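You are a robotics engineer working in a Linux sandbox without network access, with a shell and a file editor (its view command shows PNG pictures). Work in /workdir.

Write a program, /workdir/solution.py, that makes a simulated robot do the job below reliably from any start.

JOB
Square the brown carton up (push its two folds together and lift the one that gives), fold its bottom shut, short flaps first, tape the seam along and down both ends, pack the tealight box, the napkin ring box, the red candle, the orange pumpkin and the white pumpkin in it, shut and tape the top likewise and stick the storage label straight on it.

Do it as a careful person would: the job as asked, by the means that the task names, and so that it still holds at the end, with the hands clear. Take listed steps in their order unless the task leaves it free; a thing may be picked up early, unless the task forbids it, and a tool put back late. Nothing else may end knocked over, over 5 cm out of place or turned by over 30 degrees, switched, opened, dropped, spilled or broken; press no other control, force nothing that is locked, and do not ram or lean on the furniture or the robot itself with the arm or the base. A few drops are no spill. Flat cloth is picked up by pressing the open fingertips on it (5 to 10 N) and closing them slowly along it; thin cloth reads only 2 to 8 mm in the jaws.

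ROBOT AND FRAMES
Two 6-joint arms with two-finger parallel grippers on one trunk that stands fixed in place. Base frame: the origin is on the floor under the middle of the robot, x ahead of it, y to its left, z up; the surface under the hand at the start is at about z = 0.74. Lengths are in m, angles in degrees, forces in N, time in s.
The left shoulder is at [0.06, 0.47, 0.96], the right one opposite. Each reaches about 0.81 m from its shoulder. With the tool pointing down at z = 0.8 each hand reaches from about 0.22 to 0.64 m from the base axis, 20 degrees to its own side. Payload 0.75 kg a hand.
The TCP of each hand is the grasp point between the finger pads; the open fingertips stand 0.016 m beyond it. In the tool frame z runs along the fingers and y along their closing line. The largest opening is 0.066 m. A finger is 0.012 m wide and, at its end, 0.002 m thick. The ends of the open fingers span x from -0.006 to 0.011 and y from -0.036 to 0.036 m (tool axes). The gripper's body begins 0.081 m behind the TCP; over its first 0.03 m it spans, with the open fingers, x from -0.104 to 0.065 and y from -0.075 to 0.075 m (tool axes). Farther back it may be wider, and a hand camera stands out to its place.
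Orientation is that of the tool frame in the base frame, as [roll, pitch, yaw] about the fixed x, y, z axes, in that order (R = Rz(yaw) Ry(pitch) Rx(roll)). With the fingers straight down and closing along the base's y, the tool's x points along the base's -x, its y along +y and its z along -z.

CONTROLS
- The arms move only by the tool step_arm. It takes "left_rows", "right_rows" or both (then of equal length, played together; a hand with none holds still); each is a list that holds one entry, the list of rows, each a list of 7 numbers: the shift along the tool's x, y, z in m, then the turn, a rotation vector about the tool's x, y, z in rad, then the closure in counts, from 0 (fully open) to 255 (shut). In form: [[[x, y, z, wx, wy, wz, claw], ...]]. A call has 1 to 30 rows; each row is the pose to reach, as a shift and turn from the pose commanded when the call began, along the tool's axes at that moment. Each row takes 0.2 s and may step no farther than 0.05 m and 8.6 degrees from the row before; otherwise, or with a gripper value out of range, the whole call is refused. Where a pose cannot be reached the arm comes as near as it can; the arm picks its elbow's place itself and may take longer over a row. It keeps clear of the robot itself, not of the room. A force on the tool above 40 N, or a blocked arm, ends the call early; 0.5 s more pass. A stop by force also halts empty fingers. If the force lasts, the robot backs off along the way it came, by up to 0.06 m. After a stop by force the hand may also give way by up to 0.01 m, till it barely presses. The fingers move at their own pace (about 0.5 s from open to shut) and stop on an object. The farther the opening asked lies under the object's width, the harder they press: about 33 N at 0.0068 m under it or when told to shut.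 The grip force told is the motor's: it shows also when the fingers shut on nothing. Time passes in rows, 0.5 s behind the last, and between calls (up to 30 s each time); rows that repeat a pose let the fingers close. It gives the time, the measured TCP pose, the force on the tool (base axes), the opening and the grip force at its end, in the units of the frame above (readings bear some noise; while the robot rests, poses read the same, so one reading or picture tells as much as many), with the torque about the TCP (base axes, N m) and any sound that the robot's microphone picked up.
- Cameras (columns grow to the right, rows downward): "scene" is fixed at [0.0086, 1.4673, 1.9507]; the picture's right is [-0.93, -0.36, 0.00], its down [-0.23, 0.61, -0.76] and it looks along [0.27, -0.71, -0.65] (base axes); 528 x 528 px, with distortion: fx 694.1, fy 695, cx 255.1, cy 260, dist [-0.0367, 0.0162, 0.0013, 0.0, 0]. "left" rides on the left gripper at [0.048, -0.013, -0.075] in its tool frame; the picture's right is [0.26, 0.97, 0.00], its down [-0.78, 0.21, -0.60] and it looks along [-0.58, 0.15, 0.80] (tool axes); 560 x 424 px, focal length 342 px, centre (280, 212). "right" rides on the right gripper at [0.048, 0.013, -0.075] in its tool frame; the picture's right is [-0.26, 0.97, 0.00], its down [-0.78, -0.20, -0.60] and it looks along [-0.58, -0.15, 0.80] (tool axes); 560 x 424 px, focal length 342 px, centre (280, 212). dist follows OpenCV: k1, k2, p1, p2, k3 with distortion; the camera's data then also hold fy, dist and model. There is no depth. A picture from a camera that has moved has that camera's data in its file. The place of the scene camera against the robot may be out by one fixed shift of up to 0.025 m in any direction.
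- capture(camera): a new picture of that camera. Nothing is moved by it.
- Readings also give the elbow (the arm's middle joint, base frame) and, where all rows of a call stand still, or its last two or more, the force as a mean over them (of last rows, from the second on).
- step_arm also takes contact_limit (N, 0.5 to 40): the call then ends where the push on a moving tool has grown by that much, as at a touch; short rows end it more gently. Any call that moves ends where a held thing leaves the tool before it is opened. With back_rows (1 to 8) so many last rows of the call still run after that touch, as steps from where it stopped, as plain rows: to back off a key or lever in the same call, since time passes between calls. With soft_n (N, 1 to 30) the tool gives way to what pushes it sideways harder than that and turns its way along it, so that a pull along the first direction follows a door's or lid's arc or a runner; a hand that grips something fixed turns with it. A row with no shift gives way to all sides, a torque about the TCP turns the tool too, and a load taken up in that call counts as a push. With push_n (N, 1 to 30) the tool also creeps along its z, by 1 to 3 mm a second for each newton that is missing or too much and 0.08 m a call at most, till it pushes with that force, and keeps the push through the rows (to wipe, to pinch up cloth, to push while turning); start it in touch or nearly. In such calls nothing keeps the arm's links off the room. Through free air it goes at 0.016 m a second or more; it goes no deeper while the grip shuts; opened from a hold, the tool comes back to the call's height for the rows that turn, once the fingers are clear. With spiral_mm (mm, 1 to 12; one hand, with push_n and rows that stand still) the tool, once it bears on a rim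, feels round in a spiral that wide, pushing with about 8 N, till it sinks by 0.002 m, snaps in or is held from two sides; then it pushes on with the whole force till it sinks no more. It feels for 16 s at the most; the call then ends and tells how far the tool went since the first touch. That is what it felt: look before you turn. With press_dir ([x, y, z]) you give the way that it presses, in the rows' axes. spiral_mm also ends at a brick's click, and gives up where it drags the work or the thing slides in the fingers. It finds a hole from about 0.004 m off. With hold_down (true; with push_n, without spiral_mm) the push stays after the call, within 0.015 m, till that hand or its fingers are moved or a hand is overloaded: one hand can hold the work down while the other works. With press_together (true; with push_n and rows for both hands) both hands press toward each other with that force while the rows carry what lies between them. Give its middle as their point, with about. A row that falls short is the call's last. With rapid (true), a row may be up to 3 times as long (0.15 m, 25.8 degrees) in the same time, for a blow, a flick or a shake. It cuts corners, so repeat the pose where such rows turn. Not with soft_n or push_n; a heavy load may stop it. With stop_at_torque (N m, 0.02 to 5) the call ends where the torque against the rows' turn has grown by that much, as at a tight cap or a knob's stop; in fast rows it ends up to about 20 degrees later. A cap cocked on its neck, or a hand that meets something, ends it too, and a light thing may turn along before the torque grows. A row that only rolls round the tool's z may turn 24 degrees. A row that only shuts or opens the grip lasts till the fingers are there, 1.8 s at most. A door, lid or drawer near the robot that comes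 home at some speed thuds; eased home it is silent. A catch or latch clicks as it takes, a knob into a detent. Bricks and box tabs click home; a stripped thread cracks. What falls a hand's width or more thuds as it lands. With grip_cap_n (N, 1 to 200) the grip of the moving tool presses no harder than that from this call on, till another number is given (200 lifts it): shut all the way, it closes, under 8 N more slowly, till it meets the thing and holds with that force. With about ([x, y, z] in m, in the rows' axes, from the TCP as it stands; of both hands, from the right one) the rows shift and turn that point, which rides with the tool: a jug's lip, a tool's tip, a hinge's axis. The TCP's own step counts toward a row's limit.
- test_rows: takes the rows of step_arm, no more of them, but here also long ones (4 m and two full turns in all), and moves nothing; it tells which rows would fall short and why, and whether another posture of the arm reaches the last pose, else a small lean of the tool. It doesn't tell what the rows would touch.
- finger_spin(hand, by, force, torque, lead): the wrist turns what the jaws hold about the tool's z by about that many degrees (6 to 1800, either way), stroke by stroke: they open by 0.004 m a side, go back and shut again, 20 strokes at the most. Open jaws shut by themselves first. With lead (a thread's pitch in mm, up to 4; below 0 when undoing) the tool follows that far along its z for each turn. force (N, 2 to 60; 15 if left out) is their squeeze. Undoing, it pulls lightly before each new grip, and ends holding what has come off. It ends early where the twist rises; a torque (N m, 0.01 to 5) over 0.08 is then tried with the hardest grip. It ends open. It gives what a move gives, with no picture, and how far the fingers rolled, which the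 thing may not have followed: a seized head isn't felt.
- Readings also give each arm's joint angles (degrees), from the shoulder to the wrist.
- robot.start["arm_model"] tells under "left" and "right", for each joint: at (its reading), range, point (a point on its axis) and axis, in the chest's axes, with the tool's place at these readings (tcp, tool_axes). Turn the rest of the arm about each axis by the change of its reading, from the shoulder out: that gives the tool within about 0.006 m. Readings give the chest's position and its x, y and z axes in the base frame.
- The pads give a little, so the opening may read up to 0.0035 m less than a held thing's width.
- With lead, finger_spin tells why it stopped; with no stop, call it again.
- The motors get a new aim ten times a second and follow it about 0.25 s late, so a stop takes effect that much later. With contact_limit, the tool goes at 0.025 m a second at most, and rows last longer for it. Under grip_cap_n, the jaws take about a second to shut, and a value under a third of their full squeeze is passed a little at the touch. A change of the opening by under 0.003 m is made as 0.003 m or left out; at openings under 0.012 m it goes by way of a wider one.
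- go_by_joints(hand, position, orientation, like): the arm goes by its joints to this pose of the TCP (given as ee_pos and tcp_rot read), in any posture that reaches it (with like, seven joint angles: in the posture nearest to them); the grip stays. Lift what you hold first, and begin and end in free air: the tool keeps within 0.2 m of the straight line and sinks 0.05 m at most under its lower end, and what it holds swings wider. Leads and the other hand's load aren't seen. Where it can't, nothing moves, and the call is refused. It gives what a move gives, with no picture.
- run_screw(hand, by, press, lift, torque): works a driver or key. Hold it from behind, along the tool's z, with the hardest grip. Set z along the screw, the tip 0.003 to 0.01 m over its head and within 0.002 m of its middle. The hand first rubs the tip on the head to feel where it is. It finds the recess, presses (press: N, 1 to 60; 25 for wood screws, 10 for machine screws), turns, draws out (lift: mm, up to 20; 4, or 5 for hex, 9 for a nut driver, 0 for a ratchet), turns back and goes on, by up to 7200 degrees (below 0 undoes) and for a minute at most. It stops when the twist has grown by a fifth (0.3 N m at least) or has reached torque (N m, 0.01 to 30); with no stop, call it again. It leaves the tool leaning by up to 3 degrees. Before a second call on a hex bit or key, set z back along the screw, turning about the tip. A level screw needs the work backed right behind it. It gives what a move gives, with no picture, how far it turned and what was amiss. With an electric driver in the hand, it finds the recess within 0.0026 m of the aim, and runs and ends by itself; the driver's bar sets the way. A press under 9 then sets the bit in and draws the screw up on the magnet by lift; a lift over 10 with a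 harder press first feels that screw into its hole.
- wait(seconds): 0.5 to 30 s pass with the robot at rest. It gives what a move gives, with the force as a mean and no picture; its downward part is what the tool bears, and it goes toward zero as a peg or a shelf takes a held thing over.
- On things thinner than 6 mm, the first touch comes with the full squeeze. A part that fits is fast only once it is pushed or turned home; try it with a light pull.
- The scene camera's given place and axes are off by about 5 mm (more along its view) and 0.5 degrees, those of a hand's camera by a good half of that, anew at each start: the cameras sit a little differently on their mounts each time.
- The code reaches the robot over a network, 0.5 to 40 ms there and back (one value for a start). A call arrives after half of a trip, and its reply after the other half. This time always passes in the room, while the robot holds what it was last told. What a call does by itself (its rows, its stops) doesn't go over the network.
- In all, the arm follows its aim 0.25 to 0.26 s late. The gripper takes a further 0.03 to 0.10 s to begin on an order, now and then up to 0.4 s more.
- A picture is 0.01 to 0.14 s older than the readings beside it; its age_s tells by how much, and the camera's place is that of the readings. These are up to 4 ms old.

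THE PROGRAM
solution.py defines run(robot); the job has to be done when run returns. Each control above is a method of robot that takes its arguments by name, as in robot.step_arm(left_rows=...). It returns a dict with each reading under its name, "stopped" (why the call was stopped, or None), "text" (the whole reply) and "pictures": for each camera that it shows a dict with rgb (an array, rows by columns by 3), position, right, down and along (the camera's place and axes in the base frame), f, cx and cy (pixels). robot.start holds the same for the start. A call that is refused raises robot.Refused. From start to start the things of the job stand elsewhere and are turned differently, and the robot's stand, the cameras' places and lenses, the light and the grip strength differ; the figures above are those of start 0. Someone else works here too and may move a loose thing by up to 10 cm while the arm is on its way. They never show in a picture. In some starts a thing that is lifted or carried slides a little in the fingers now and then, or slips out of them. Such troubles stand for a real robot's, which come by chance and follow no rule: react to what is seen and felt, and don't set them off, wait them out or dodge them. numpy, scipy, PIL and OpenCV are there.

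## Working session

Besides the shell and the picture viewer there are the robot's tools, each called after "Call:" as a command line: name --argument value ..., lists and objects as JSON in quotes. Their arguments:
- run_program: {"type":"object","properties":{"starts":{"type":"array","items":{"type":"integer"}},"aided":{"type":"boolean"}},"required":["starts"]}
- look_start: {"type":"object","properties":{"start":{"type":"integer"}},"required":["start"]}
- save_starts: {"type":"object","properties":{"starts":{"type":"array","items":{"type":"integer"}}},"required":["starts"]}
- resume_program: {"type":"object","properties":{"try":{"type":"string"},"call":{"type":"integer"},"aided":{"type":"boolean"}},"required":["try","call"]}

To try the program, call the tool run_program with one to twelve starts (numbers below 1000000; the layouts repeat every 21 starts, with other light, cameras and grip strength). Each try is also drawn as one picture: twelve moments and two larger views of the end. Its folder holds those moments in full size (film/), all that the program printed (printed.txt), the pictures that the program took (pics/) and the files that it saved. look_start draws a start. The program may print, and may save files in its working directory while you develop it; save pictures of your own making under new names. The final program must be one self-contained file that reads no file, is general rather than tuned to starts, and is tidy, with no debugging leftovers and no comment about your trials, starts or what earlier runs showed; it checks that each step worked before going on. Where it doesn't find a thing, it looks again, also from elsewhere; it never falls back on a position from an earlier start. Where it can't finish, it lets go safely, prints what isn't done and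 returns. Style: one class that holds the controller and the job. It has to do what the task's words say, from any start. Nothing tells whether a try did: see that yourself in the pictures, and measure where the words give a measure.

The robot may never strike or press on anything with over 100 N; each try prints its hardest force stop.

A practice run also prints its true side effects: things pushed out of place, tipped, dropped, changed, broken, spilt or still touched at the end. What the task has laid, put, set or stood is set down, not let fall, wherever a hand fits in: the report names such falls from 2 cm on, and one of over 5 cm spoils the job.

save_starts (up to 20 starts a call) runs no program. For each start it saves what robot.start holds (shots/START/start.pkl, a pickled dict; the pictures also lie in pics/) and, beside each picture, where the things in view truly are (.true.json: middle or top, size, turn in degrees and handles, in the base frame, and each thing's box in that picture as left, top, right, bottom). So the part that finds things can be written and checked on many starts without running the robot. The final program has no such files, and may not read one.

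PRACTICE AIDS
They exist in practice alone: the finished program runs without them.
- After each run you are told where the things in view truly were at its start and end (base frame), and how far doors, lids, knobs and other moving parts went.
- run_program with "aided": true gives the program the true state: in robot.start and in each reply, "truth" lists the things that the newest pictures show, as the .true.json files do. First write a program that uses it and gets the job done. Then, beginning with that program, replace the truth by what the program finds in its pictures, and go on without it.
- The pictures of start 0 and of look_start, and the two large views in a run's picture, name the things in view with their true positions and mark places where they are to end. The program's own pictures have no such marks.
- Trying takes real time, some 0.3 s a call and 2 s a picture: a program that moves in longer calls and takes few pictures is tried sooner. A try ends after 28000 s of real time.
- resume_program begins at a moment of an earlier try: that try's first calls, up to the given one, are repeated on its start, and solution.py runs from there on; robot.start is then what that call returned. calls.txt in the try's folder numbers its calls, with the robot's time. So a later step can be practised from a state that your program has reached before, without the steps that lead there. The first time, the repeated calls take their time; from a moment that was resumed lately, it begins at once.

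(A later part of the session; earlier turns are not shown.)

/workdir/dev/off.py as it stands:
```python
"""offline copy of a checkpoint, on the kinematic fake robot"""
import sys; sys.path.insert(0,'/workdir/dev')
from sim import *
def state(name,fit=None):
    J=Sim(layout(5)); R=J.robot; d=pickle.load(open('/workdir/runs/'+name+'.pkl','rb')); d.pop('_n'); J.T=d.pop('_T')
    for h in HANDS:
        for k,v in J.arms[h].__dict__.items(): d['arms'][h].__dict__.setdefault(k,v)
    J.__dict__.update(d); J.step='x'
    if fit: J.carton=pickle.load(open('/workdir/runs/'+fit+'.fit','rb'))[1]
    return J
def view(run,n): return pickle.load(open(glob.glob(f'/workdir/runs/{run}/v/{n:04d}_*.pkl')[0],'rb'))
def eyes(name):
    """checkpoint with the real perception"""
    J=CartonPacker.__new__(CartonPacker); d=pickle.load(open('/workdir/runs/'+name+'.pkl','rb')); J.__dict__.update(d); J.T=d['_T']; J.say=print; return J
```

```bash
cd /workdir; cat src/60_pack.py; cat src/90_job.py; cat dev/x_u.py
```

```text
    # ---------------------------------------------------------------- packing

    @staticmethod
    def item_grip(pitch, yaw, tilt=0, short=0):
        """Tool pose about an item's middle, or short of it: pitched about the jaws' line, and tilted along it."""
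        side = turn(Z, yaw) @ turn(Y, tilt)
        return pose(side @ [0, short, 0.007 + abs(tilt) / 3000 + min(short, 0.008)], side @ turn(X, -pitch) @ aim(-Z, X))

    def inside(self, frame):
        """Whether a thing lies within the carton's walls."""
        return (np.abs(apply(inverse(self.carton.frame), frame[:3, 3])) < (*HALF, CREASE[0])).all()

    def ways_in(self, name, grip):
        """The choices for lowering an item, held with a grip, into the carton.

        The hand leans across the carton, so that its rail stays in the middle while its fingers reach one of two rows.
        """
        points, half = apply(grip, SHAPES[name][0][1]), SHAPES[name][0][1].max(0)
        outline = [point * [1, 1, 0] for point in block_points(-half, half) if name not in ROUND or np.hypot(*point[:2]) < half[0] + 0.001]
        packed = self.contents()
        walls = [block(frame, -half, half + 0.2 * X) for frame, half in carton_solids(self.carton)[:8]]

        def held(row, pitch):
            return turn(Y, -23 * row) @ turn(X, -pitch) @ aim(-Z, X)

        def lower(level, row, y, pitch):
            rotation = held(row, pitch)
            bottom = FLOOR + 0.002 + level - CREASE[0] - (points @ rotation.T)[:, 2].min()
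            return [self.carton.frame @ pose([0.035 * row, along, z], turned) for along, z, turned in (
                (min(y, 0), 0.19, held(row, 35)), (y, 0.1, rotation), (y, bottom + 0.02, rotation), (y, bottom, rotation))]

        def is_free(level, row, y):
            return clearance(apply(self.carton.frame @ pose([0.045 * row, y, level - 0.026], turn(Z, 90)), outline), packed) > -0.004

        def choices(places):
            free = [(level, row, y) for level, row, y in places if is_free(level, row, y) and not (level and is_free(0, row, y))]
            return self.packer, lower, [(*place, pitch) for place in free for pitch in (0, 10, 20, 25, 30, -6)
                                        if (held(place[1], pitch) @ grip[:3, 2])[2] > (0.86 if name in ROUND else 0.91)], packed + walls, 0.056

        usual = choices([(0, 1, y) for y in (0.06, 0.004, -0.054, -0.062)] if name in ROUND else [(0, -1, y) for y in (0.048, -0.05)])
        if usual[2] and (self.packer == "left" or self.can(*usual)):
            return usual
        beside, on_top = (choices(itertools.product([level], (-1, 1), np.arange(-0.07, 0.061, 0.01))) for level in (0, 0.04))
        return beside if not packed or self.can(*beside) else on_top

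    def ways_to_take(self, name):
        """The choices for taking an item squarely, with a grip that also fits into the carton."""
        def take(*angles):
            grip = self.things[name] @ self.item_grip(*angles)
            return [grip @ pose(-0.06 * Z), grip, pose(0.06 * Z) @ grip]

        plans = {pitch: self.best(*self.ways_in(name, inverse(self.item_grip(pitch, 90)))) for pitch in (0, 10, 20, 30, 40)}
        most = max(plan.room if plan else -1 for plan in plans.values())
        if most < -0.012:
            raise Unfinished(f"no free place for the {name} is within reach")
        pitches = [pitch for pitch, plan in plans.items() if plan and plan.room > min(most, 0) - 0.003]
        yaws = range(0, 360, 20) if name in ROUND else (90, -90)
        return self.packer, take, list(itertools.product(pitches, yaws)), self.room("table", name)

    def take_item(self, name, ways):
        """Grip an item in one of the ways that ways(name) gives, and tell the rest of that path."""
        hand = self.packer
        self.arms[hand].claw, self.arms[hand].point = OPEN, TIP * Z
        path = self.come_to(hand, name, lambda: self.begin(*ways(name))).path
        self.move(0.06, exact=True, **{hand: path[1]})
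        self.grasp(hand, name, 11)
        return path[2:]

    def ways_to_shift(self, name):
        """The choices for moving an item to a free spot near the packing arm.

        A box that can only be gripped askew is not lifted, but turned on the table to point more toward that arm.
        An item that only the fingertips reach is drawn nearer.
        """
        hand, start, solids = self.packer, self.things[name], self.room("table", name)
        spots = [np.array([x, -SIDE[hand] * y, start[2, 3]])
                 for x in np.arange(self.table_edge + 0.07, 0.64, 0.03) for y in np.arange(0.17, 0.55, 0.03)]
        spots = [spot for spot in spots if np.linalg.norm(spot - SHOULDER[hand]) < 0.61 and clearance(spot[None], solids, 0.1) > 0.06]
        spots.sort(key=lambda spot: abs(np.linalg.norm(spot - start[:3, 3]) - 0.08))

        def shift(angles, spot=start[:3, 3], lift=0.001, yaw=0):
            grip = start @ self.item_grip(*angles)
            end = pose(spot, turn(Z, yaw)) @ pose(-start[:3, 3]) @ grip
            return [grip @ pose(-0.06 * Z), grip, pose(lift * Z) @ grip, pose(lift * Z) @ end, end]

        def askew(angles):
            return np.hypot(angles[1] % 180 - 90, angles[2]) * (name not in ROUND)

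        def turned(angles, share):
            home = apply(inverse(start @ pose(rotation=turn(Z, angles[1] + 90))), SHOULDER[hand])
            return angles, start[:3, 3], 0.001, share * np.degrees(np.arctan(home[1] / home[0]))

        grips = itertools.product((0, 20, 30, 40), range(0, 360, 10), (0,) if name in ROUND else (0, 12, -12, 22, -22, 26, -26))
        grips = sorted((grip for grip in grips if askew(grip) < 40), key=askew)
        square = self.best(hand, shift, [(grip,) for grip in grips if askew(grip) < 13], solids)
        if square and square.room > -0.008:
            return hand, shift, [(*square.option, spot, lift) for lift in (0.048, 0.002) for spot in spots[:10]], solids
        turning = hand, shift, [turned(grip, share) for shares in ((0.85, 0.5), (0.2,)) for grip in grips for share in shares], solids
        if self.best(*turning):
            return turning
        nearer = start[:3, 3] + 0.045 * unit((SHOULDER[hand] - start[:3, 3]) * [1, 1, 0])
        far = itertools.product((0.004, 0.012, 0.018, 0.024 if name in ROUND else 0.04), (50, 60), range(0, 360, 10))
        return hand, shift, [((pitch, yaw, 0, short), nearer) for short, pitch, yaw in far if askew((pitch, yaw, 0)) < 35], solids

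    def shift_item(self, name):
        hand = self.packer
        self.move(0.08, exact=True, **{hand: self.take_item(name, self.ways_to_shift)})
        self.release(hand)
        self.move(**{hand: self.goal(hand) @ pose(-0.06 * Z)})

    def clear_way(self):
        """Bring items aside that the standing carton would cut off from the left hand."""
        if self.arms["left"].holds:
            self.set_down("left")
        for name in 5 * ITEMS:
            way = np.linspace(SHOULDER["left"][:2], self.things[name][:2, 3])
            if np.linalg.norm(way - WORK_PLACE, axis=1).min() < 0.16:
                self.shift_item(name)

    def look_inside(self, name, near, within):
        """Look down into the open carton, bring its place up to date and tell whether an item shows in it, if only in the shade."""
        view = self.view_of("left", apply(self.carton.frame, -0.04 * Z), 0, 80, 0.36)
        carton, quality = self.fit_carton([view], self.carton, 0.005, 2, 0, 2)
        self.report_carton(carton, quality, [view])
        if quality < FAIR_FIT or gap(carton.frame, self.carton.frame)[0] > 0.004:
            self.see_carton(("left", "left"), skew=0)
        return any(self.recognise(name, [picture], near, within) and self.inside(self.things[name])
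                   for picture in (view, altered(view, rgb=cv2.convertScaleAbs(view.rgb, alpha=2.2), tints=None)))

    def watch_carton(self, hand):
        """Station a hand where it has the carton in view and is out of the other one's way."""
        self.aim_camera(hand, self.carton.frame[:3, 3] + 0.06 * Z, 10, 45, 0.46)

    def pack(self, name):
        """Take an item from the table, with the hand on its side, and set it down in a free place in the carton."""
        arm = self.arms[self.packer]
        if arm.holds and (self.troubles > 1 or not self.can(*self.ways_in(name, arm.grip))):
            self.set_down(self.packer)
        if not arm.holds:
            if self.troubles:
                if self.look_inside(name, self.carton.frame, 0.14):
                    return self.note_packed(name)
                self.locate(self.packer, name)
                self.rest(*HANDS)
            self.packer = "left" if self.things[name][1, 3] > 0.02 else "right"
            self.arrange("packing")
            self.watch_carton(OTHER[self.packer])
            for _ in range(3):
                if self.can(*self.ways_to_take(name)):
                    break
                self.shift_item(name)
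            self.move(0.08, **{self.packer: self.take_item(name, self.ways_to_take)})
        else:
            self.see_carton([OTHER[self.packer]] * 2, skew=0)
            self.watch_carton(OTHER[self.packer])
        self.put_in(self.packer, name)

    def put_in(self, hand, name):
        """Set the item that a hand holds down in the carton."""
        arm = self.arms[hand]
        plan = self.begin(*self.ways_in(name, arm.grip))
        path, row = plan.path, plan.option[1]
        self.check_carton(OTHER[hand])
        for tool in path[1:]:
            self.settle(hand)
            self.move(0.07, 30, **{hand: tool})
            self.st("in", hand[0])
            if self.tool(hand)[2, 3] > tool[2, 3] + 0.012:
                raise Unfinished(f"the {name} does not go down into the carton")
        if arm.width < ITEM_WIDTH[0]:
            raise Unfinished(f"the {name} is no longer in the hand")
        self.release(hand, min(arm.width + 0.013, 0.064))
        self.things[name] = pose(0.008 * row * self.carton.frame[:3, 0]) @ self.things[name]
        self.move(0.08, 30, **{hand: path[-2::-1]})
        if hand == "right":
            self.rest(hand)
        self.look_inside(name, self.things[name], 0.025)
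        self.note_packed(name)

    def note_packed(self, name):
        self.packed[name] = inverse(self.carton.frame) @ self.things.pop(name)

    # ---------------------------------------------------------------- the job

    def take_stock(self, views=None):
        """Calibrate the arms and find everything on the table."""
        views = views or self.survey()
        self.balance_colours(views)
        self.table_edge = self.find_table_edge(views)
        carton, quality = self.fit_carton(views, lying_carton(self.spot_flat_carton(views), 2), 0.004, 1, 0, 0)
        self.report_carton(carton, quality, [])
        self.carton, self.things = carton, {}
        for name in [name for name in (GUN, LABEL, *ITEMS) if not self.recognise(name, views)]:
            self.locate("left" if name in ITEMS else "right", name)
        self.fixtures.append(block(self.things[LABEL], [-0.034, -0.061, -0.075], [0.086, 0.061, 0]))

    def seal(self):
        """Tape the seam, put the gun back and check the tape."""
        if self.troubles:
            self.see_seam()
        if self.gun_out and not self.arms["right"].holds:
            self.tidy_gun()
        if not self.taped:
            self.tape_seam()
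        if self.gun_out:
            self.return_gun()
        self.check_tape()

    def back_off(self, hand):
        """Draw a hand away from whatever it is close to."""
        arm = self.arms[hand]
        solids = self.room() + self.arm_solids(OTHER[hand])
        for _ in range(3):
            if self.margin(hand, arm.goal, solids, arm.width) > 0.02:
                return
            ways = [-self.goal(hand)[:3, 2], *[unit(way) for way in itertools.product((0, -1, 1), (0, -1, 1), (1, 0)) if any(way)]]
            chains = [self.follow(hand, arm.goal, [self.shifted(hand, far * way) for far in np.linspace(0.008, 0.048, 6)]) for way in ways]
            self.play({hand: max(filter(None, chains), default=[arm.goal],
                                 key=lambda chain: sum(self.margin(hand, q, solids, arm.width) for q in chain))})

    def recover(self):
        """After a trouble: stop pushing, note what has left the hands, and bring them to rest."""
        self.relax()
        self.pause(3)
        for hand, arm in self.arms.items():
            if arm.holds and arm.width < HELD_WIDTH.get(arm.holds, ITEM_WIDTH)[0]:
                self.release(hand)
            elif not arm.holds and arm.claw == SHUT:
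                self.claw(3, 200, **{hand: closure(np.clip(arm.width + 0.02, 0.03, 0.066))})
        for hand in HANDS:
            self.back_off(hand)
        self.rest("left")
        self.draw_in_gun()
        self.rest("right")

    def attempt(self, step, *details):
        """Do a step, beginning it anew after a trouble; tell whether it got done."""
        self.berth = 0.0
        for self.troubles in range(TRIES):
            try:
                if self.troubles:
                    self.recover()
                step(*details)
                return True
            except (Unfinished, self.robot.Refused) as trouble:
                self.complain(trouble)
        return False

    def complain(self, trouble):
        print(f"Trouble: {trouble}.")

    def let_go(self):
        """Set down what the hands still hold, and bring them to rest."""
        self.recover()
        if self.arms["right"].holds == GUN:
            self.return_gun()
        for hand, arm in self.arms.items():
            if arm.holds:
                self.set_down(hand)
        self.rest(*HANDS)

    def work(self):
        def shut(end):
            return [(f"fold the {end}'s short flaps", self.fold_short_flaps), (f"fold the {end}'s long flaps", self.fold_long_flaps),
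                    (f"tape the {end} and put the gun back", self.seal)]

        steps = [("find the things", self.take_stock), ("clear the way", self.clear_way), ("square the carton up", self.square_up),
                 ("stand it bottom up", self.stand_up), *shut("bottom"), ("lay it down", self.lay_down), ("set it upright", self.set_upright),
                 *[(f"pack the {name}", self.pack, name) for name in ITEMS], *shut("top"), ("lay the label on", self.lay_label),
                 ("press the label on", self.smooth_label), ("bring the hands clear", self.rest, *HANDS)]
        while steps and self.attempt(*steps[0][1:]):
            steps.pop(0)
        if steps:
            self.attempt(self.let_go)
            print("Not done: " + "; ".join(step[0] for step in steps) + ".")
        else:
            print("The carton is packed, taped and labelled.")


def run(robot):
    CartonPacker(robot).work()
from off import *
import time
for name,yaw in (('red candle',0),('orange pumpkin',0),('tealight box',-30),('tealight box',10),('tealight box',60)):
  for r in (.72,.74,.755,.765,.78):
    J=state('107_start47/set_upright'); J.packer='left'; log=[]; t=time.time()
    J.things['red candle']=J.things[name].copy(); J.things[name]=pose([*(SHOULDER['left']+r*turn(Z,-31)@X)[:2],TABLE+REST_HEIGHT[name]],turn(Z,yaw))
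    J.say=lambda *a: log.append(f'{a[2]}{a[3][:1 if a[2]=="shift" else 2]}:{a[4]}' if a[0]=='plan' and a[2]!='lower' else ''); J.st=lambda *a:0
    J.locate=lambda *a:0; J.come_to=lambda h,n,a: a(); J.fake_width=.045; J.put_in=lambda *a:0
    try: J.pack(name); res='ok'
    except Unfinished as e: res=str(e)[14:]
    print(name[:3],yaw,r,*[l for l in log if l],res,round(time.time()-t),flush=True)
```

```bash
cd /workdir; cat src/00_head.py
```

```text
"""Erect, tape, pack, close and label a carton with two arms."""
import itertools
import re
from types import SimpleNamespace

import cv2
import numpy as np
from scipy import ndimage
from scipy.spatial.transform import Rotation

HANDS = ("left", "right")
SIDE = {"left": -1.0, "right": 1.0}
OTHER = {"left": "right", "right": "left"}
TABLE = 0.74
X, Y, Z = np.eye(3)

# The arms: links, joint ranges and how their soft servos trail a command.
SHOULDER = {"left": np.array([0.06, 0.47, 0.96]), "right": np.array([0.06, -0.47, 0.96])}
UPPER_ARM = np.array([0.0595, 0.0, 0.3])
FOREARM = 0.3
WRIST_TO_TCP = 0.1997
TIP = 0.016
JOINT_RANGE = np.radians([[-175, 175], [-104, 70], [2, 178], [-175, 175], [-105, 126], [-175, 175]])
STIFFNESS = np.array([43.0, 265.0, 227.0, 78.0, 37.0, 10.4])
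SAG_PER_NM = np.radians([0.0, 0.149, 0.156, 0.65, 0.3, 2.8])
FRICTION = np.radians([0.1, 0.116, 0.42, 0.12, 0.19, 0.2])
FRICTION_PER_NM = np.radians([0.0, 0.093, 0.0, 0.0, 0.0, 0.0])
SWEEP = np.array([1.0, 1.0, 1.0, 0.3, 0.3, 0.1])
MOST_LAG = 0.047
MOST_LIFT = 11.2
ROW_TIME = 0.2
OPEN, SHUT = 0, 255

# The hand behind its fingers, as blocks in the tool frame: rail, two cameras and wrist.
HAND_BLOCKS = [((-0.02, -0.077, -0.095), (0.02, 0.077, -0.07)), ((0.02, -0.03, -0.1), (0.065, 0.03, -0.07)),
               ((-0.115, -0.03, -0.135), (-0.02, 0.03, -0.088)), ((-0.04, -0.04, -0.23), (0.04, 0.04, -0.095))]

# The carton: from its middle to the long and short walls and to their creases; its flaps and card.
HALF = (0.087, 0.122)
CREASE = (0.056, 0.052)
FLAP = 0.0855
CARD = 0.004
FLOOR = 0.008
TOP, END = CREASE[0] + CARD / 2, HALF[1] + CARD / 2

# The folds of the flat carton, from the middle of its lower long wall, and the spots of the hands that bear on them.
FOLD = {"left": 0.12, "right": -0.29}
FOLD_TIP = {"left": np.array([-0.005, 0.0, TIP]), "right": np.array([0.002, -0.012, TIP])}
FOLD_JAWS = {"left": 0.066, "right": 0.024}
FINGER_BACK = np.array([0.002, 0.018, TIP - 0.038])

# Where the carton best stands; for each kind of work, the hand that has to reach farthest, the places about the
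# carton's foot to which it takes its wrist or load, how far from the shoulder these may be, and how much this matters.
WORK_PLACE = np.array([0.38, -0.02])
FAR_WRISTS = {"packing": ("left", [(0, 0.03, 0.3)], 0.572, 2.5), "folding": ("right", [(0.01, -0.35, 0.14)], 0.575, 1),
              "taping": ("right", [(-0.2, 0.29, 0.3), (-0.05, -0.26, 0.2)], 0.545, 1)}

# A weak grip must hold the gun nearly level at the ends of the packed carton. The roll then hangs low beside the first
# end, where it has to clear the label, and the hand's rail beside the last, where it has to clear the trunk.
WEAK_GRIP, LOW_ROLL, LOW_RAIL = 26, (0, -0.29, 0.06), (-0.095, 0.33, 0.06)

# Shares of a model's edges that are found in the pictures when it fits well, and at the least.
GOOD_FIT, FAIR_FIT = 0.46, 0.41

# Joint angles (degrees) at which a hand rests, without and with the gun, and from which it looks over the table.
REST, GUN_REST = (10, -15, 105, 0, 90, 10), (42, -9, 106, 77, -30, -75)
SURVEY = [(20, 5, 95, 0, 95, 20), (0, 15, 100, 65, 75, 20), (25, 30, 50, 50, 70, 105), (45, 10, 65, 10, 85, 140),
          (45, 10, 90, -25, 115, -35), (30, 25, 60, -35, 100, -55), (50, 15, 80, -55, 55, -100),
          (35, -10, 120, -50, 75, -80), (35, -15, 105, 5, 105, -10)]

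# The spots of its half of the table at which a hand looks for a lost thing.
SEARCH_SPOTS = (0.33, 0.12), (0.6, 0.1), (0.58, 0.4), (0.58, 0.65), (0.35, 0.65), (0.35, 0.4)

TRIES = 8


class Unfinished(Exception):
    """A step of the job could not be done."""


def closure(width):
    """The gripper's counts for an opening."""
    return 255 * (1 - width / 0.066)


def unit(v):
    v = np.asarray(v, float)
    return v / np.linalg.norm(v, axis=-1, keepdims=True)


def turn(axis, degrees):
    """Rotation matrix about an axis."""
    return cv2.Rodrigues(np.asarray(axis, float) * np.radians(degrees))[0]


def pose(position=(0, 0, 0), rotation=None):
    out = np.eye(4)
    out[:3, 3] = position
    if rotation is not None:
        out[:3, :3] = rotation
    return out


def inverse(frame):
    return pose(-frame[:3, :3].T @ frame[:3, 3], frame[:3, :3].T)


def apply(frame, points):
    return np.asarray(points, float) @ frame[:3, :3].T + frame[:3, 3]


def rotvec(rotation):
    return Rotation.from_matrix(rotation).as_rotvec()


def blend(a, b, share):
    """The pose a share of the way from a to b."""
    swing = cv2.Rodrigues(rotvec(a[:3, :3].T @ b[:3, :3]) * share)[0]
    return pose(a[:3, 3] + share * (b[:3, 3] - a[:3, 3]), a[:3, :3] @ swing)


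def gap(a, b):
    """Distance (m) and angle (degrees) between two poses."""
    return (np.linalg.norm(a[:3, 3] - b[:3, 3]),
            np.degrees(np.linalg.norm(rotvec(a[:3, :3].T @ b[:3, :3]))))


def aim(along, jaws):
    """Tool rotation with the fingers along one direction and closing as nearly as can be along another."""
    z = unit(along)
    x = unit(np.cross(jaws, z))
    return np.column_stack([x, np.cross(z, x), z])


def at_tip(point, rotation, tip=TIP * Z):
    """Tool pose that puts the middle between the fingertips, or another spot of the tool, at a point."""
    return pose(np.asarray(point, float) - rotation @ tip, rotation)


def arm_chain(hand, q):
    """Points and axes of the six joints, and the tool's pose."""
    s, deg = SIDE[hand], np.degrees(q)
    r1 = turn(Z, s * deg[0])
    r2 = r1 @ turn(Y, deg[1])
    r3 = r2 @ turn(Y, deg[2])
    r4 = r3 @ turn(Z, s * deg[3])
    r5 = r4 @ turn(Y, deg[4])
    shoulder = SHOULDER[hand]
    elbow = shoulder + r2 @ UPPER_ARM
    wrist = elbow + FOREARM * r3[:, 2]
    points = np.array([shoulder, shoulder, elbow, wrist, wrist, wrist])
    axes = np.array([s * Z, r1[:, 1], r1[:, 1], s * r3[:, 2], r4[:, 1], s * r5[:, 2]])
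    return points, axes, pose(wrist + WRIST_TO_TCP * r5[:, 2], r5 @ turn(Z, s * deg[5]))


def arm_postures(hand, tool):
    """The two sets of joint angles that give a tool pose, and how far inside its reach the wrist is."""
    s = SIDE[hand]
    w = tool[:3, 3] - WRIST_TO_TCP * tool[:3, 2] - SHOULDER[hand]
    upper, crook = np.linalg.norm(UPPER_ARM), np.arctan2(UPPER_ARM[0], UPPER_ARM[2])
    bend = np.arccos(np.clip((w @ w - upper ** 2 - FOREARM ** 2) / (2 * upper * FOREARM), -1, 1))
    q1 = np.arctan2(w[1], w[0])
    q2 = (np.arctan2(np.hypot(w[0], w[1]), w[2]) - crook
          - np.arctan2(FOREARM * np.sin(bend), upper + FOREARM * np.cos(bend)))
    q3 = bend + crook
    rest = (turn(Z, np.degrees(q1)) @ turn(Y, np.degrees(q2 + q3))).T @ tool[:3, :3]
    postures = []
    for flip in (1, -1):
        q4 = np.arctan2(flip * rest[1, 2], flip * rest[0, 2])
        q5 = flip * np.arccos(np.clip(rest[2, 2], -1, 1))
        roll = (turn(Z, np.degrees(q4)) @ turn(Y, np.degrees(q5))).T @ rest
        postures.append(np.array([s * q1, q2, q3, s * q4, q5, s * np.arctan2(roll[1, 0], roll[0, 0])]))
    return postures, upper + FOREARM - np.linalg.norm(w)


def nearest_posture(hand, tool, near):
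    postures, spare = arm_postures(hand, tool)
    return min(postures, key=lambda q: np.abs(q - near).sum()), spare


def in_range(q, margin=0.0):
    return bool((q > JOINT_RANGE[:, 0] + margin).all() and (q < JOINT_RANGE[:, 1] - margin).all())


def stages(route, pace):
    """Postures in even steps along a route of postures, without its first."""
    steps = []
    for start, end in zip(route, route[1:]):
        change = np.abs(end - start)
        count = max(change.sum() / 0.33, change @ [0.6, 0.6, 0.4, 0.15, 0.2, 0.0] / 0.08) / pace
        steps += list(np.linspace(start, end, int(count) + 2)[1:])
    return steps


def levers(hand, q, point):
    """How a point of the tool moves with each joint."""
    points, axes, tool = arm_chain(hand, q)
    return np.cross(axes, apply(tool, point) - points)


def weight_torques(hand, q, load=None):
    """Torque of the links' weight, and of a load (mass, place in the tool frame), at each joint."""
    points, axes, tool = arm_chain(hand, q)
    masses = [(0.79, points[1] + 0.69 * (points[2] - points[1]), 2),
              (0.73, points[2] + 0.625 * (points[3] - points[2]), 3),
              (0.75, apply(tool, [-0.008, 0.0, -0.105]), 6)]
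    if load is not None:
        masses.append((load[0], apply(tool, load[1]), 6))
    torques = np.zeros(6)
    for mass, place, joints in masses:
        lever = place - points[:joints]
        torques[:joints] += 9.81 * mass * (axes[:joints, 1] * lever[:, 0] - axes[:joints, 0] * lever[:, 1])
    return torques


def camera_mount(hand):
    """Nominal pose of a hand's camera in its tool frame."""
    s = SIDE[hand]
    return pose([0.048, 0.0136 * s, -0.0748], aim([-0.5768, -0.1525 * s, 0.8025], [-0.7757, -0.2057 * s, -0.5966]))


def small_motion(shift, swing):
    return pose(shift, cv2.Rodrigues(np.asarray(swing, float))[0])


def robust_step(misses, x, width):
    """One step of a fit of values x, each expected within about one of zero, that discounts misses beyond a width."""
    miss = misses(x)
    slope = np.column_stack([(misses(x + 1e-3 * e) - miss) / 1e-3 for e in np.eye(len(x))])
    weight = 0.5 / (1 + (miss / width) ** 2) ** 2 / width ** 2
    return x - np.linalg.solve(slope.T @ (slope * weight[:, None]) + np.eye(len(x)), slope.T @ (weight * miss) + x)


def project(view, points):
    """Pixels at which points show in a view, and their depths."""
    local = apply(inverse(view.frame), points)
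    depth = local[..., 2]
    flat = local[..., :2] / np.maximum(depth, 1e-3)[..., None]
    return flat * view.f + view.centre, depth


def sight(view, pixels):
    """Unit rays through pixels, in the camera's axes."""
    flat = (np.asarray(pixels, float) - view.centre) / view.f
    return unit(np.concatenate([flat, np.ones_like(flat[..., :1])], axis=-1))
```

```bash
cd /workdir; cat src/10_ctrl.py
```

```text
def block_points(low, high, step=0.008):
    """Points all over the faces of an upright block."""
    grid = np.stack(np.meshgrid(*[np.linspace(a, b, int(np.ceil((b - a) / step)) + 1) for a, b in zip(low, high)]), -1)
    grid = grid.reshape(-1, 3)
    return grid[(np.isclose(grid, low) | np.isclose(grid, high)).any(1)]


def block(frame, low, high):
    """A solid: the frame at its middle and its half sizes."""
    low, high = np.asarray(low, float), np.asarray(high, float)
    return frame @ pose((low + high) / 2), (high - low) / 2


def clearance(points, solids, enough=0.05):
    """Least distance from points to solids, up to what is enough; below zero where a point lies inside one.

    A solid with only two half sizes is an upright cylinder.
    """
    least = enough
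    low, high = points.min(0), points.max(0)
    for frame, half in solids:
        if np.linalg.norm(np.clip(frame[:3, 3], low, high) - frame[:3, 3]) > np.linalg.norm(half) + max(least, 0):
            continue
        local = (points - frame[:3, 3]) @ frame[:3, :3]
        if len(half) == 2:
            local = np.column_stack([np.hypot(local[:, 0], local[:, 1]), local[:, 2]])
        beyond = np.abs(local) - half
        beyond = beyond[(beyond < least).all(1)]
        if len(beyond):
            least = min(least, (np.linalg.norm(np.maximum(beyond, 0), axis=1) + np.minimum(beyond.max(1), 0)).min())
    return least


def finger_points(width):
    """Points on the two tapering fingers, in the tool frame."""
    back, across, outer, side = np.reshape(np.meshgrid(np.arange(0, 0.088, 0.007), (-1, 0, 1), (0, 1), (-1, 1)), (4, -1))
    wide, thick = np.interp(back, [0, 0.056], [0.006, 0.027]), np.interp(back, [0, 0.056], [0.003, 0.025])
    return np.column_stack([0.002 + across * wide, side * (width / 2 + outer * thick), TIP - back])


HAND_POINTS = np.vstack([block_points(low, high, 0.016) for low, high in HAND_BLOCKS])


def carton_at(frame, skew=0.0, upper=(0, 0, 0, 0), lower=(0, 0, 0, 0)):
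    """A state of the carton: y runs along its seam, z toward its upper flaps, and sides count from +x round z."""
    return SimpleNamespace(frame=frame, skew=skew, upper=np.array(upper, float), lower=np.array(lower, float))


def altered(record, **changes):
    return SimpleNamespace(**{**vars(record), **changes})


def lying_carton(floor, opening):
    """The carton lying on a long wall, whose middle is floor, and opened by so many degrees."""
    middle = CARD * Z + turn(X, 90 - opening) @ Z * (HALF[0] - CARD / 2)
    return carton_at(floor @ pose(middle, turn(Y, -90)), opening - 90)


def wall_frame(carton, side):
    """Frame in the middle of a wall, with x out of it."""
    inner = turn(Z, 90 * side + carton.skew * (1 - side % 2)) @ X * (HALF[side % 2] - CARD / 2)
    return carton.frame @ pose(inner, turn(Z, 90 * side + carton.skew * (side % 2))) @ pose(X * CARD / 2)


def flap_frame(carton, side, angle, end=1):
    """Frame on a flap's crease, with z along the flap and x out of its outer face."""
    return wall_frame(carton, side) @ pose(rotation=turn(X, 90 - 90 * end)) @ pose(CREASE[side % 2] * Z, turn(Y, -angle))


def carton_solids(carton):
    """The four walls, four upper and four lower flaps."""
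    sizes = [np.array([CARD / 2, HALF[1 - side % 2] - CARD / 2, CREASE[side % 2]]) for side in range(4)]
    solids = [(wall_frame(carton, side), size) for side, size in enumerate(sizes)]
    for end, angles in ((1, carton.upper), (-1, carton.lower)):
        solids += [(flap_frame(carton, side, angle, end) @ pose(Z * FLAP / 2), np.array([CARD / 2, sizes[side][1] - 0.002, FLAP / 2]))
                   for side, angle in enumerate(angles)]
    return solids


def hidden(eye, points, solids):
    """Which points are hidden from an eye by solids."""
    out = np.zeros(len(points), bool)
    for frame, half in solids:
        start, way = apply(inverse(frame), eye), (points - eye) @ frame[:3, :3] + 1e-12
        shares = np.sort([(half - 0.0003 - start) / way, (0.0003 - half - start) / way], axis=0)
        out |= np.maximum(shares[0].max(1), 0) < np.minimum(shares[1].min(1), 1)
    return out


def along_lines(vertices, lines, step):
    """Spots at even steps along lines between vertices: the line of each, and its share of the way."""
    counts = np.round(np.linalg.norm(vertices[lines[:, 0]] - vertices[lines[:, 1]], axis=1) / step).astype(int)
    return np.repeat(lines, counts, axis=0), np.concatenate([(np.arange(count) + 0.5) / count for count in counts])[:, None]


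def corners(low, high):
    return np.array(list(itertools.product(*zip(low, high))))


def lathe(profile, middle=(0, 0)):
    """Points on a round body, given by radii and heights."""
    return np.array([(middle[0] + radius * np.cos(a), middle[1] + radius * np.sin(a), height)
                     for radius, height in profile for a in np.arange(24) * np.pi / 12])


FOOTPRINT = block_points([-0.09, -0.125, 0.03], [0.09, 0.125, 0.03], 0.02)
BLOCK_EDGES = np.array([(k, k | bit) for k in range(8) for bit in (1, 2, 4) if not k & bit])

# Colours against the table's, in logs: red over green, blue over green, and green from darkest to lightest.
COLOURS = {"wood": [(0.02, -0.04, -1.2, 0.4), (-0.07, 0.1, -1.2, 0.5), (0.1, -0.13, -1.2, -0.1), (0.18, -0.13, -1.5, -0.4),
                    (-0.15, 0.17, 0.0, 0.5), (-0.12, 0.27, 0.1, 0.6)],
           "other": [(0.2, 0.2, -1.0, 0.1), (-0.28, 0.43, -3.0, -0.4), (-0.05, 0.28, -3.0, -1.0)],
           "green": [(-0.95, 0.08, -0.6, 0.3), (-0.7, 0.15, -1.2, 0.5), (-0.5, 0.0, -1.8, -0.3)],
           "blue": [(-0.62, 0.86, -1.2, 0.3), (-0.48, 0.7, -0.5, 0.5), (-0.36, 0.7, -1.8, -0.7)],
           "red": [(0.95, 0.25, -2.0, -0.3), (0.7, 0.15, -2.0, -0.9), (0.5, 0.39, -1.5, 0.0)],
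           "orange": [(0.45, -0.55, -1.3, 0.4), (0.16, -0.52, -0.8, 0.4), (0.3, -0.27, -0.4, 0.6), (0.18, 0.0, 0.1, 0.7)],
           "white": [(-0.31, 0.42, -0.1, 2.0), (-0.24, 0.34, 0.55, 2.0)]}

# The loose things, each as convex parts with their colours, and how high its frame lies above the table.
GUN, LABEL = "tape gun", "label"
ROLL = lathe([(0.0535, -0.024), (0.0535, 0.024)], (0.137, 0.027))
PUMPKIN = lathe([(0.021, -0.019), (0.026, -0.011), (0.027, -0.002), (0.0245, 0.009), (0.016, 0.018)])
SHAPES = {"tealight box": [(("green",), corners((-0.041, -0.021, -0.018), (0.041, 0.021, 0.018)))],
          "napkin ring box": [(("blue",), corners((-0.045, -0.0225, -0.02), (0.045, 0.0225, 0.02)))],
          "red candle": [(("red",), lathe([(0.024, -0.019), (0.024, 0.019)]))],
          "orange pumpkin": [(("orange",), PUMPKIN)],
          "white pumpkin": [(("white",), PUMPKIN)],
          LABEL: [(("white",), corners((-0.057, -0.038, 0), (0.057, 0.038, 0)))],
          GUN: [(("red",), corners((-0.047, -0.0105, -0.014), (0.081, 0.0105, 0.014))),
                (("red",), lathe([(0.037, 0.024)], (0.137, 0.027))),
                (("red", "orange"), ROLL)]}
PLATE = np.array([(x, y, -0.029) for x, y in ((0.059, -0.015), (0.19, -0.029), (0.238, -0.041), (0.245, -0.03), (0.162, 0.046), (0.059, 0.046))])
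GUN_FROM_BELOW = [((), PLATE), (("red",), corners((-0.047, -0.0105, -0.014), (0.059, 0.0105, 0.014))),
                  (("red", "orange"), ROLL[ROLL[:, 1] > 0.05])]
GUN_ON_EDGE = [SHAPES[GUN][0], (("orange",), ROLL), (("orange",), corners((0.15, -0.04, -0.024), (0.25, -0.026, 0.024)))]
REST_HEIGHT = {"tealight box": 0.018, "napkin ring box": 0.02, "red candle": 0.019, "orange pumpkin": 0.019,
               "white pumpkin": 0.019, LABEL: 0.075, GUN: 0.029}
ITEMS = ("tealight box", "napkin ring box", "red candle", "orange pumpkin", "white pumpkin")
SEARCH = 50
DROOP = 12
ROUND = ("red candle", "orange pumpkin", "white pumpkin")
ROLLER, ROLLER_RADIUS = np.array([0.2405, -0.035, 0.0]), 0.012
GUN_GRIP = pose([0.0655, 0, 0.012], aim(-Z, -Y))
PINCH = 0.01 * Z
GUN_MASS, GUN_MIDDLE, GUN_HUB = 0.5, (0.128, 0.01, 0), (0.135, 0.018, 0)
GUN_LIES = [pose(height * Z, turn(Y, slope) @ turn(X, roll)) for height, slope, roll in (
    (0.029, 0, 0), (0.021, -3, 180), (0.0165, -7, 90), (0.027, -21, -90), (0.174, 49, -90),
    (0.091, 15, 0), (0.09, 15, 180), (0.083, 8, 90), (0.087, 3, -90))]
GUN_TURNS = list(itertools.product((68, 60), (0, -15, -30, 15, -45, 35, -70, 60, -100), (0, 3, 5, 7, 9, 11)))

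# Taping: the roller's run along the seam and its press there, its heights on an end wall, and the spots to be covered.
SEAM, TOP_PRESS = (-0.1, 0.114), 7.0
END_SPOTS = np.array([0.009, 0.018, 0.032, 0.052])
TAPE_SPOTS = [*[(np.array([0, -END, z]), -Y) for z in (0.008, 0.028, 0.048)],
              *[(np.array([0, y, TOP]), Z) for y in np.linspace(-0.109, 0.109, 12)],
              *[(np.array([0, END, z]), Y) for z in (0.048, 0.028, 0.008)]]

# Between which openings the jaws hold a thing.
HELD_WIDTH, ITEM_WIDTH = {GUN: (0.017, 0.027), LABEL: (-0.002, 0.004)}, (0.034, 0.06)

# How well a thing's colours have to match its shape, at the least.
LEAST_MATCH = {GUN: 0.9, LABEL: 0.15, "white pumpkin": 0.25}


def colour_kinds(picture):
    """How surely each pixel of a picture, in logs against the table, is of each kind of colour."""
    red, green, blue = np.moveaxis(picture, -1, 0)
    fits = {}
    for name, samples in COLOURS.items():
        distance = [(red - green - r) ** 2 + (blue - green - b) ** 2 + (green - np.clip(green, dark, light)) ** 2 for r, b, dark, light in samples]
        fits[name] = np.exp(-np.min(distance, axis=0) / 0.015) + 1e-30
    total = sum(fits.values())
    return {name: (fit / total).astype(np.float32) for name, fit in fits.items()}


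def shown_parts(name, frame):
    """The coloured parts of a thing that show as it lies."""
    if name == GUN and frame[2, 2] < 0.5:
        return GUN_FROM_BELOW if frame[2, 2] < -0.5 else GUN_ON_EDGE
    return SHAPES[name]


def thing_solids(name, frame):
    """Solids round a loose thing."""
    solids = []
    for _, points in SHAPES[name]:
        middle, half = block(frame, points.min(0), points.max(0))
        solids.append((middle, half if len(points) == 8 else half[1:]))
    if name == GUN:
        solids[1] = block(frame, [0.17, -0.03, -0.028], [0.225, 0.02, 0.025])
        solids.append((frame @ pose([0.236, -0.026, 0]), np.array([0.021, 0.028])))
    return solids


def surface(solids):
    """Points round solids."""
    return np.vstack([apply(frame, block_points(-half, half, 0.025) if len(half) == 3 else lathe([half, half * [1, -1]]))
                      for frame, half in solids])


class CartonPacker:
    """Drives the two arms through the job."""

    def __init__(self, robot):
        self.robot = robot
        self.dice = np.random.default_rng(0)
        self.things = {}
        self.berth = 0.0
        self.fixtures = [(pose(shoulder - 0.06 * Z), np.array([0.09, 0.11])) for shoulder in SHOULDER.values()]
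        self.heard = ""
        self.carton = None
        self.guesses = []
        self.packed = {}
        self.packer = "left"
        self.gun_place = None
        self.gun_out = False
        self.weak_grip = False
        self.taped = False
        self.passes = 0
        self.feeder = None
        self.label_aside = None
        self.bare = np.ones(len(TAPE_SPOTS), bool)
        self.troubles = 0
        self.table_edge = 0.2
        self.arms = {}
        for hand in HANDS:
            q = np.radians(np.delete(robot.start[f"{hand}_joint angles"], 2))
            self.arms[hand] = SimpleNamespace(
                read=q, goal=q, asked=q, sent=None, pinned=True, lean=np.zeros(6), trim=np.zeros(6), claw=OPEN, load=None,
                push=np.zeros(3), point=TIP * Z, holds=None, grip=None, wood=None,
                offsets=np.zeros(6), base=np.eye(4), mount=camera_mount(hand), width=0.066, force=np.zeros(3))
        self.note(robot.start)

    # ---------------------------------------------------------------- the controller

    def note(self, reply):
        """Take over the readings of a reply."""
        self.reply = reply
        self.heard += " ".join(line for line in reply["text"].splitlines() if line.startswith("heard"))
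        for hand, arm in self.arms.items():
            rotation = Rotation.from_euler("xyz", reply[f"{hand}_tcp_rot"], degrees=True).as_matrix()
            told = np.radians(np.delete(reply[f"{hand}_joint angles"], 2))
            fine = nearest_posture(hand, pose(reply[f"{hand}_ee_pos"], rotation), told)[0]
            arm.read = fine if np.abs(fine - told).max() < 0.004 else told
            arm.width = reply[f"{hand}_width"]
            arm.force = np.array(reply[f"{hand}_force"])
        return reply

    def tool_at(self, hand, q):
        """True pose of the tool at these joint readings."""
        arm = self.arms[hand]
        return arm.base @ arm_chain(hand, q + arm.offsets)[2]

    def tool(self, hand):
        return self.tool_at(hand, self.arms[hand].read)

    def goal(self, hand):
        return self.tool_at(hand, self.arms[hand].goal)

    def postures(self, hand, tool, margin=0.03):
        """Joint readings at which the tool truly has a pose."""
        arm = self.arms[hand]
        postures, spare = arm_postures(hand, inverse(arm.base) @ tool)
        return [q - arm.offsets for q in postures if spare > margin / 5 and in_range(q - arm.offsets, margin)]

    def posture(self, hand, tool, near, margin=0.01):
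        """Joint readings, close to given ones, at which the tool has a pose.

        The tool may lean a little aside: where the wrist is nearly straight, so that the forearm need not spin round,
        and where the shoulder cannot raise the arm.
        """
        arm = self.arms[hand]
        wanted, last = inverse(arm.base) @ tool, near + arm.offsets
        q, spare = nearest_posture(hand, wanted, last)
        free = np.ones(6)
        play = np.arcsin(min(1, np.interp(abs(q[4]), [0.2, 0.42], [0.15, 0]) / (abs(q[4]) + 1e-6)))
        if play:
            q, free[3] = q + np.clip((last - q)[3], -play, play) * np.array([0, 0, 0, 1, 0, -1]), 0
        if q[1] < last[1] and self.stalls(hand, near):
            q[1], free[1] = last[1], 0
        for _ in range(0 if free.all() else 5):
            _, axes, now = arm_chain(hand, q)
            miss = np.r_[apply(wanted, arm.point) - apply(now, arm.point), 0.01 * rotvec(wanted[:3, :3] @ now[:3, :3].T)]
            q += np.linalg.lstsq(np.hstack([levers(hand, q, arm.point), 0.01 * axes]).T * free, miss, rcond=None)[0]
        if spare < margin / 5 or not in_range(q - arm.offsets, margin):
            raise Unfinished(f"the {hand} hand cannot reach {np.round(tool[:3, 3], 3)}")
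        return q - arm.offsets

    def stalls(self, hand, q):
        """Whether an arm and its load are stretched too far out for the shoulder to raise them."""
        return self.arms[hand].load is not None and weight_torques(hand, q, self.arms[hand].load)[1] > MOST_LIFT

    def command(self, hand, q):
        """The pose to ask for so that the soft joints, with their sag and friction, arrive at q."""
        arm = self.arms[hand]
        arm.lean = np.clip(arm.lean + (q - arm.goal) / np.radians(0.08), -1, 1)
        arm.goal = q
        torques = weight_torques(hand, q, arm.load)
        lead = (FRICTION + FRICTION_PER_NM * np.abs(torques)) * arm.lean - SAG_PER_NM * torques
        strain = levers(hand, q, arm.point) @ arm.push / STIFFNESS
        lead += strain / max(1, np.linalg.norm(strain @ levers(hand, q, TIP * Z)) / MOST_LAG)
        arm.asked = q + lead + arm.trim
        return arm_chain(hand, arm.asked)[2]

    def jump(self, hand, q):
        """Go to a posture by an absolute command, which also pins down what the robot was last told.

        Close to the robot's body that is refused: the arm then stays where it is, and its command is only estimated.
        """
        arm = self.arms[hand]
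        arm.sent, arm.pinned = self.command(hand, q), True
        try:
            self.note(self.robot.go_by_joints(
                hand=hand, position=arm.sent[:3, 3].tolist(), like=np.degrees(np.insert(q, 2, 0)).tolist(),
                orientation=Rotation.from_matrix(arm.sent[:3, :3]).as_euler("xyz", degrees=True).tolist()))
        except self.robot.Refused:
            arm.goal = arm.read
            arm.sent, arm.pinned = self.command(hand, arm.read), False

    def play(self, tracks, pushes=None, jolts=2, **options):
        """Run joint tracks (hand -> postures, one a row) together.

        pushes gives the forces that hands are to exert by the last row, and from then on.
        jolts is how often the move is taken up again after a stop by force at a hand that pushes on purpose.
        """
        count = max(len(track) for track in tracks.values())
        ramps = {hand: np.linspace(arm.push, (pushes or {}).get(hand, arm.push), count + 1)[1:] for hand, arm in self.arms.items()}
        steps = {hand: np.pad(tracks.get(hand, [arm.goal]), ((0, count), (0, 0)), "edge")[:count] for hand, arm in self.arms.items()}
        for first in range(0, count, 30):
            rows = {f"{hand}_rows": [self.rows(hand, steps[hand][first:first + 30], ramps[hand][first:])] for hand in tracks}
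            reply = self.note(self.robot.step_arm(**rows, rapid=True, **options))
            short = re.findall(r"(left|right) hand out of reach", reply["text"])
            self.berth += 0.01 * ("meet the robot's body" in reply["text"])
            if reply["stopped"] or any(np.abs(self.arms[hand].read - self.arms[hand].goal).max() > 0.6 for hand in short):
                self.relax()
                jolt = re.search(r"row (\d+) \((left|right) hand\): the force", reply["stopped"] or "")
                if not (jolts and jolt and ramps[jolt[2]].any()):
                    raise Unfinished(f"a move fell short: {reply['stopped'] or 'out of reach'}")
                row = first + int(jolt[1]) - 1
                self.play({hand: np.linspace(arm.goal, steps[hand][row], 5) for hand, arm in self.arms.items()},
                          {hand: ramps[hand][row] * (0.8 if hand == jolt[2] else 1) for hand in HANDS}, jolts - 1)
                return self.play({hand: steps[hand][row:] for hand in tracks}, pushes, jolts - 1, **options)
            for hand in short:
                self.jump(hand, self.arms[hand].goal)

    def rows(self, hand, track, pushes):
        """The rows that lead a hand along a track while it exerts these forces."""
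        arm, rows = self.arms[hand], []
        origin = inverse(arm.sent)
        for q, arm.push in zip(track, pushes):
            arm.sent = self.command(hand, q)
            step = origin @ arm.sent
            rows.append([*step[:3, 3].tolist(), *rotvec(step[:3, :3]).tolist(), arm.claw])
        return rows

    def relax(self):
        """Let both hands stay where they are, without pushing."""
        for hand, arm in self.arms.items():
            arm.goal, arm.lean, arm.push = arm.read, np.zeros(6), np.zeros(3)
            self.jump(hand, arm.read)

    def track(self, starts, paths, speed, spin, margin=0.01):
        """Joint tracks that lead the tools from postures along straight lines through poses, in step with each other."""
        last = {hand: self.tool_at(hand, q) for hand, q in starts.items()}
        tracks = {hand: [q] for hand, q in starts.items()}
        for k in range(max(len(path) for path in paths.values())):
            ends = {hand: path[min(k, len(path) - 1)] for hand, path in paths.items()}
            time = max(np.max(np.divide(gap(last[hand], end), (speed, spin))) for hand, end in ends.items())
            done, shares = 0, list(np.linspace(1, 0, int(time / ROW_TIME - 1e-6) + 1, endpoint=False))
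            while shares:
                row = {hand: self.posture(hand, blend(last[hand], end, shares[-1]), tracks[hand][-1], margin)
                       for hand, end in ends.items()}
                if all(np.abs(q - tracks[hand][-1]).max() < 0.28 for hand, q in row.items()):
                    done = shares.pop()
                    for hand, q in row.items():
                        tracks[hand].append(q)
                elif shares[-1] - done > 1e-4:
                    shares.append((shares[-1] + done) / 2)
                else:
                    raise Unfinished("a wrist cannot follow its way")
            last = ends
        return {hand: track[1:] for hand, track in tracks.items()}

    def move(self, speed=0.15, spin=50, exact=False, pushes=None, **paths):
        """Move hands through true tool poses, as in move(left=pose, right=[pose, pose])."""
        paths = {hand: [path] if isinstance(path, np.ndarray) else list(path) for hand, path in paths.items()}
        self.play(self.track({hand: self.arms[hand].goal for hand in paths}, paths, speed, spin), pushes)
        if exact:
            self.settle(*paths)

    def swing(self, **routes):
        """Move hands through free air by turning their joints evenly from posture to posture."""
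        tracks = {}
        for hand, route in routes.items():
            arm = self.arms[hand]
            arm.trim, arm.push = np.zeros(6), np.zeros(3)
            tracks[hand] = stages([arm.goal, *route], 0.5 if arm.holds else 1.0)
        self.play(tracks)

    def settle(self, *hands, tolerance=0.0015):
        """In free air, trim the command till the tools are where they are meant to be."""
        for _ in range(3):
            off = [hand for hand in hands
                   if gap(self.tool(hand), self.goal(hand))[0] > tolerance and not self.stalls(hand, self.arms[hand].goal)]
            if not off:
                return
            for hand in off:
                arm = self.arms[hand]
                error = arm.goal - arm.read
                arm.trim = arm.trim + np.clip(error, -0.03, 0.03) * np.where(error * arm.lean > 0, 0.9, 0.3)
                arm.lean = np.clip(arm.lean + error / np.radians(0.15), -1, 1)
            self.play({hand: [self.arms[hand].goal] for hand in off})

    def claw(self, rows=3, cap=None, **closures):
        """Set grippers, as in claw(left=SHUT)."""
        for hand, closure in closures.items():
            self.arms[hand].claw = float(closure)
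        options = {} if cap is None else {"grip_cap_n": cap}
        self.play({hand: [self.arms[hand].goal] * rows for hand in closures}, **options)

    def press(self, rows=3, **forces):
        """Change the forces that hands exert where they are, as in press(left=-5 * Z)."""
        self.play({hand: [self.arms[hand].goal] * rows for hand in forces}, forces)

    def feel(self, way, most, *hands):
        """Move hands along a way in small steps, till each is held back by what it touches; tell whether they all are."""
        def strain(hand):
            return np.array([(self.goal(hand) - self.tool(hand))[:3, 3] @ way, -self.arms[hand].force @ way])

        limits = {hand: strain(hand) + (0.01, 15) for hand in hands}
        for _ in range(int(most / 0.002)):
            before = {hand: strain(hand) for hand in hands}
            self.move(**{hand: self.shifted(hand, 0.002 * way) for hand in hands})
            hands = [hand for hand in hands if (strain(hand) < limits[hand]).all()]
            limits.update({hand: strain(hand) + (0.0055, 12) for hand in hands if strain(hand)[0] < before[hand][0] + 0.0008})
            if not hands:
                break
        return not hands

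    def felt(self, hand):
        """Force on a hand's working point, from how far its joints are pushed off their command."""
        arm = self.arms[hand]
        torques = weight_torques(hand, arm.read, arm.load)
        doubt = FRICTION + FRICTION_PER_NM * np.abs(torques)
        off = (arm.read - arm.asked - SAG_PER_NM * torques) / doubt
        give = levers(hand, arm.read, arm.point) / (STIFFNESS * doubt)[:, None]
        return np.linalg.solve(give.T @ give + np.eye(3) / 15 ** 2, give.T @ off)

    def arm_solids(self, hand, q=None):
        """Blocks round an arm, its hand and what it holds."""
        arm = self.arms[hand]
        joints, _, tool = arm_chain(hand, (arm.read if q is None else q) + arm.offsets)
        links = [block(pose(a, aim(b - a, np.cross(Z, joints[3] - joints[0]))), [-0.035, -0.035, -0.03], [0.035, 0.035, 0.32])
                 for a, b in (joints[1:3], joints[2:4])]
        fingers = [block(tool, [0.002 - wide, -arm.width / 2 - wide, TIP - far], [0.002 + wide, arm.width / 2 + wide, TIP - near])
                   for near, far, wide in ((0, 0.02, 0.01), (0.02, 0.04, 0.018), (0.04, 0.086, 0.026))]
        return links + fingers + [block(tool, *ends) for ends in HAND_BLOCKS] + (
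            thing_solids(arm.holds, tool @ arm.grip) if arm.holds else [])

    def shifted(self, hand, shift):
        return pose(shift) @ self.goal(hand)

    def pause(self, seconds):
        self.note(self.robot.wait(seconds=seconds))

    def tip(self, hand):
        """Where a hand's working point is."""
        return apply(self.tool(hand), self.arms[hand].point)
```

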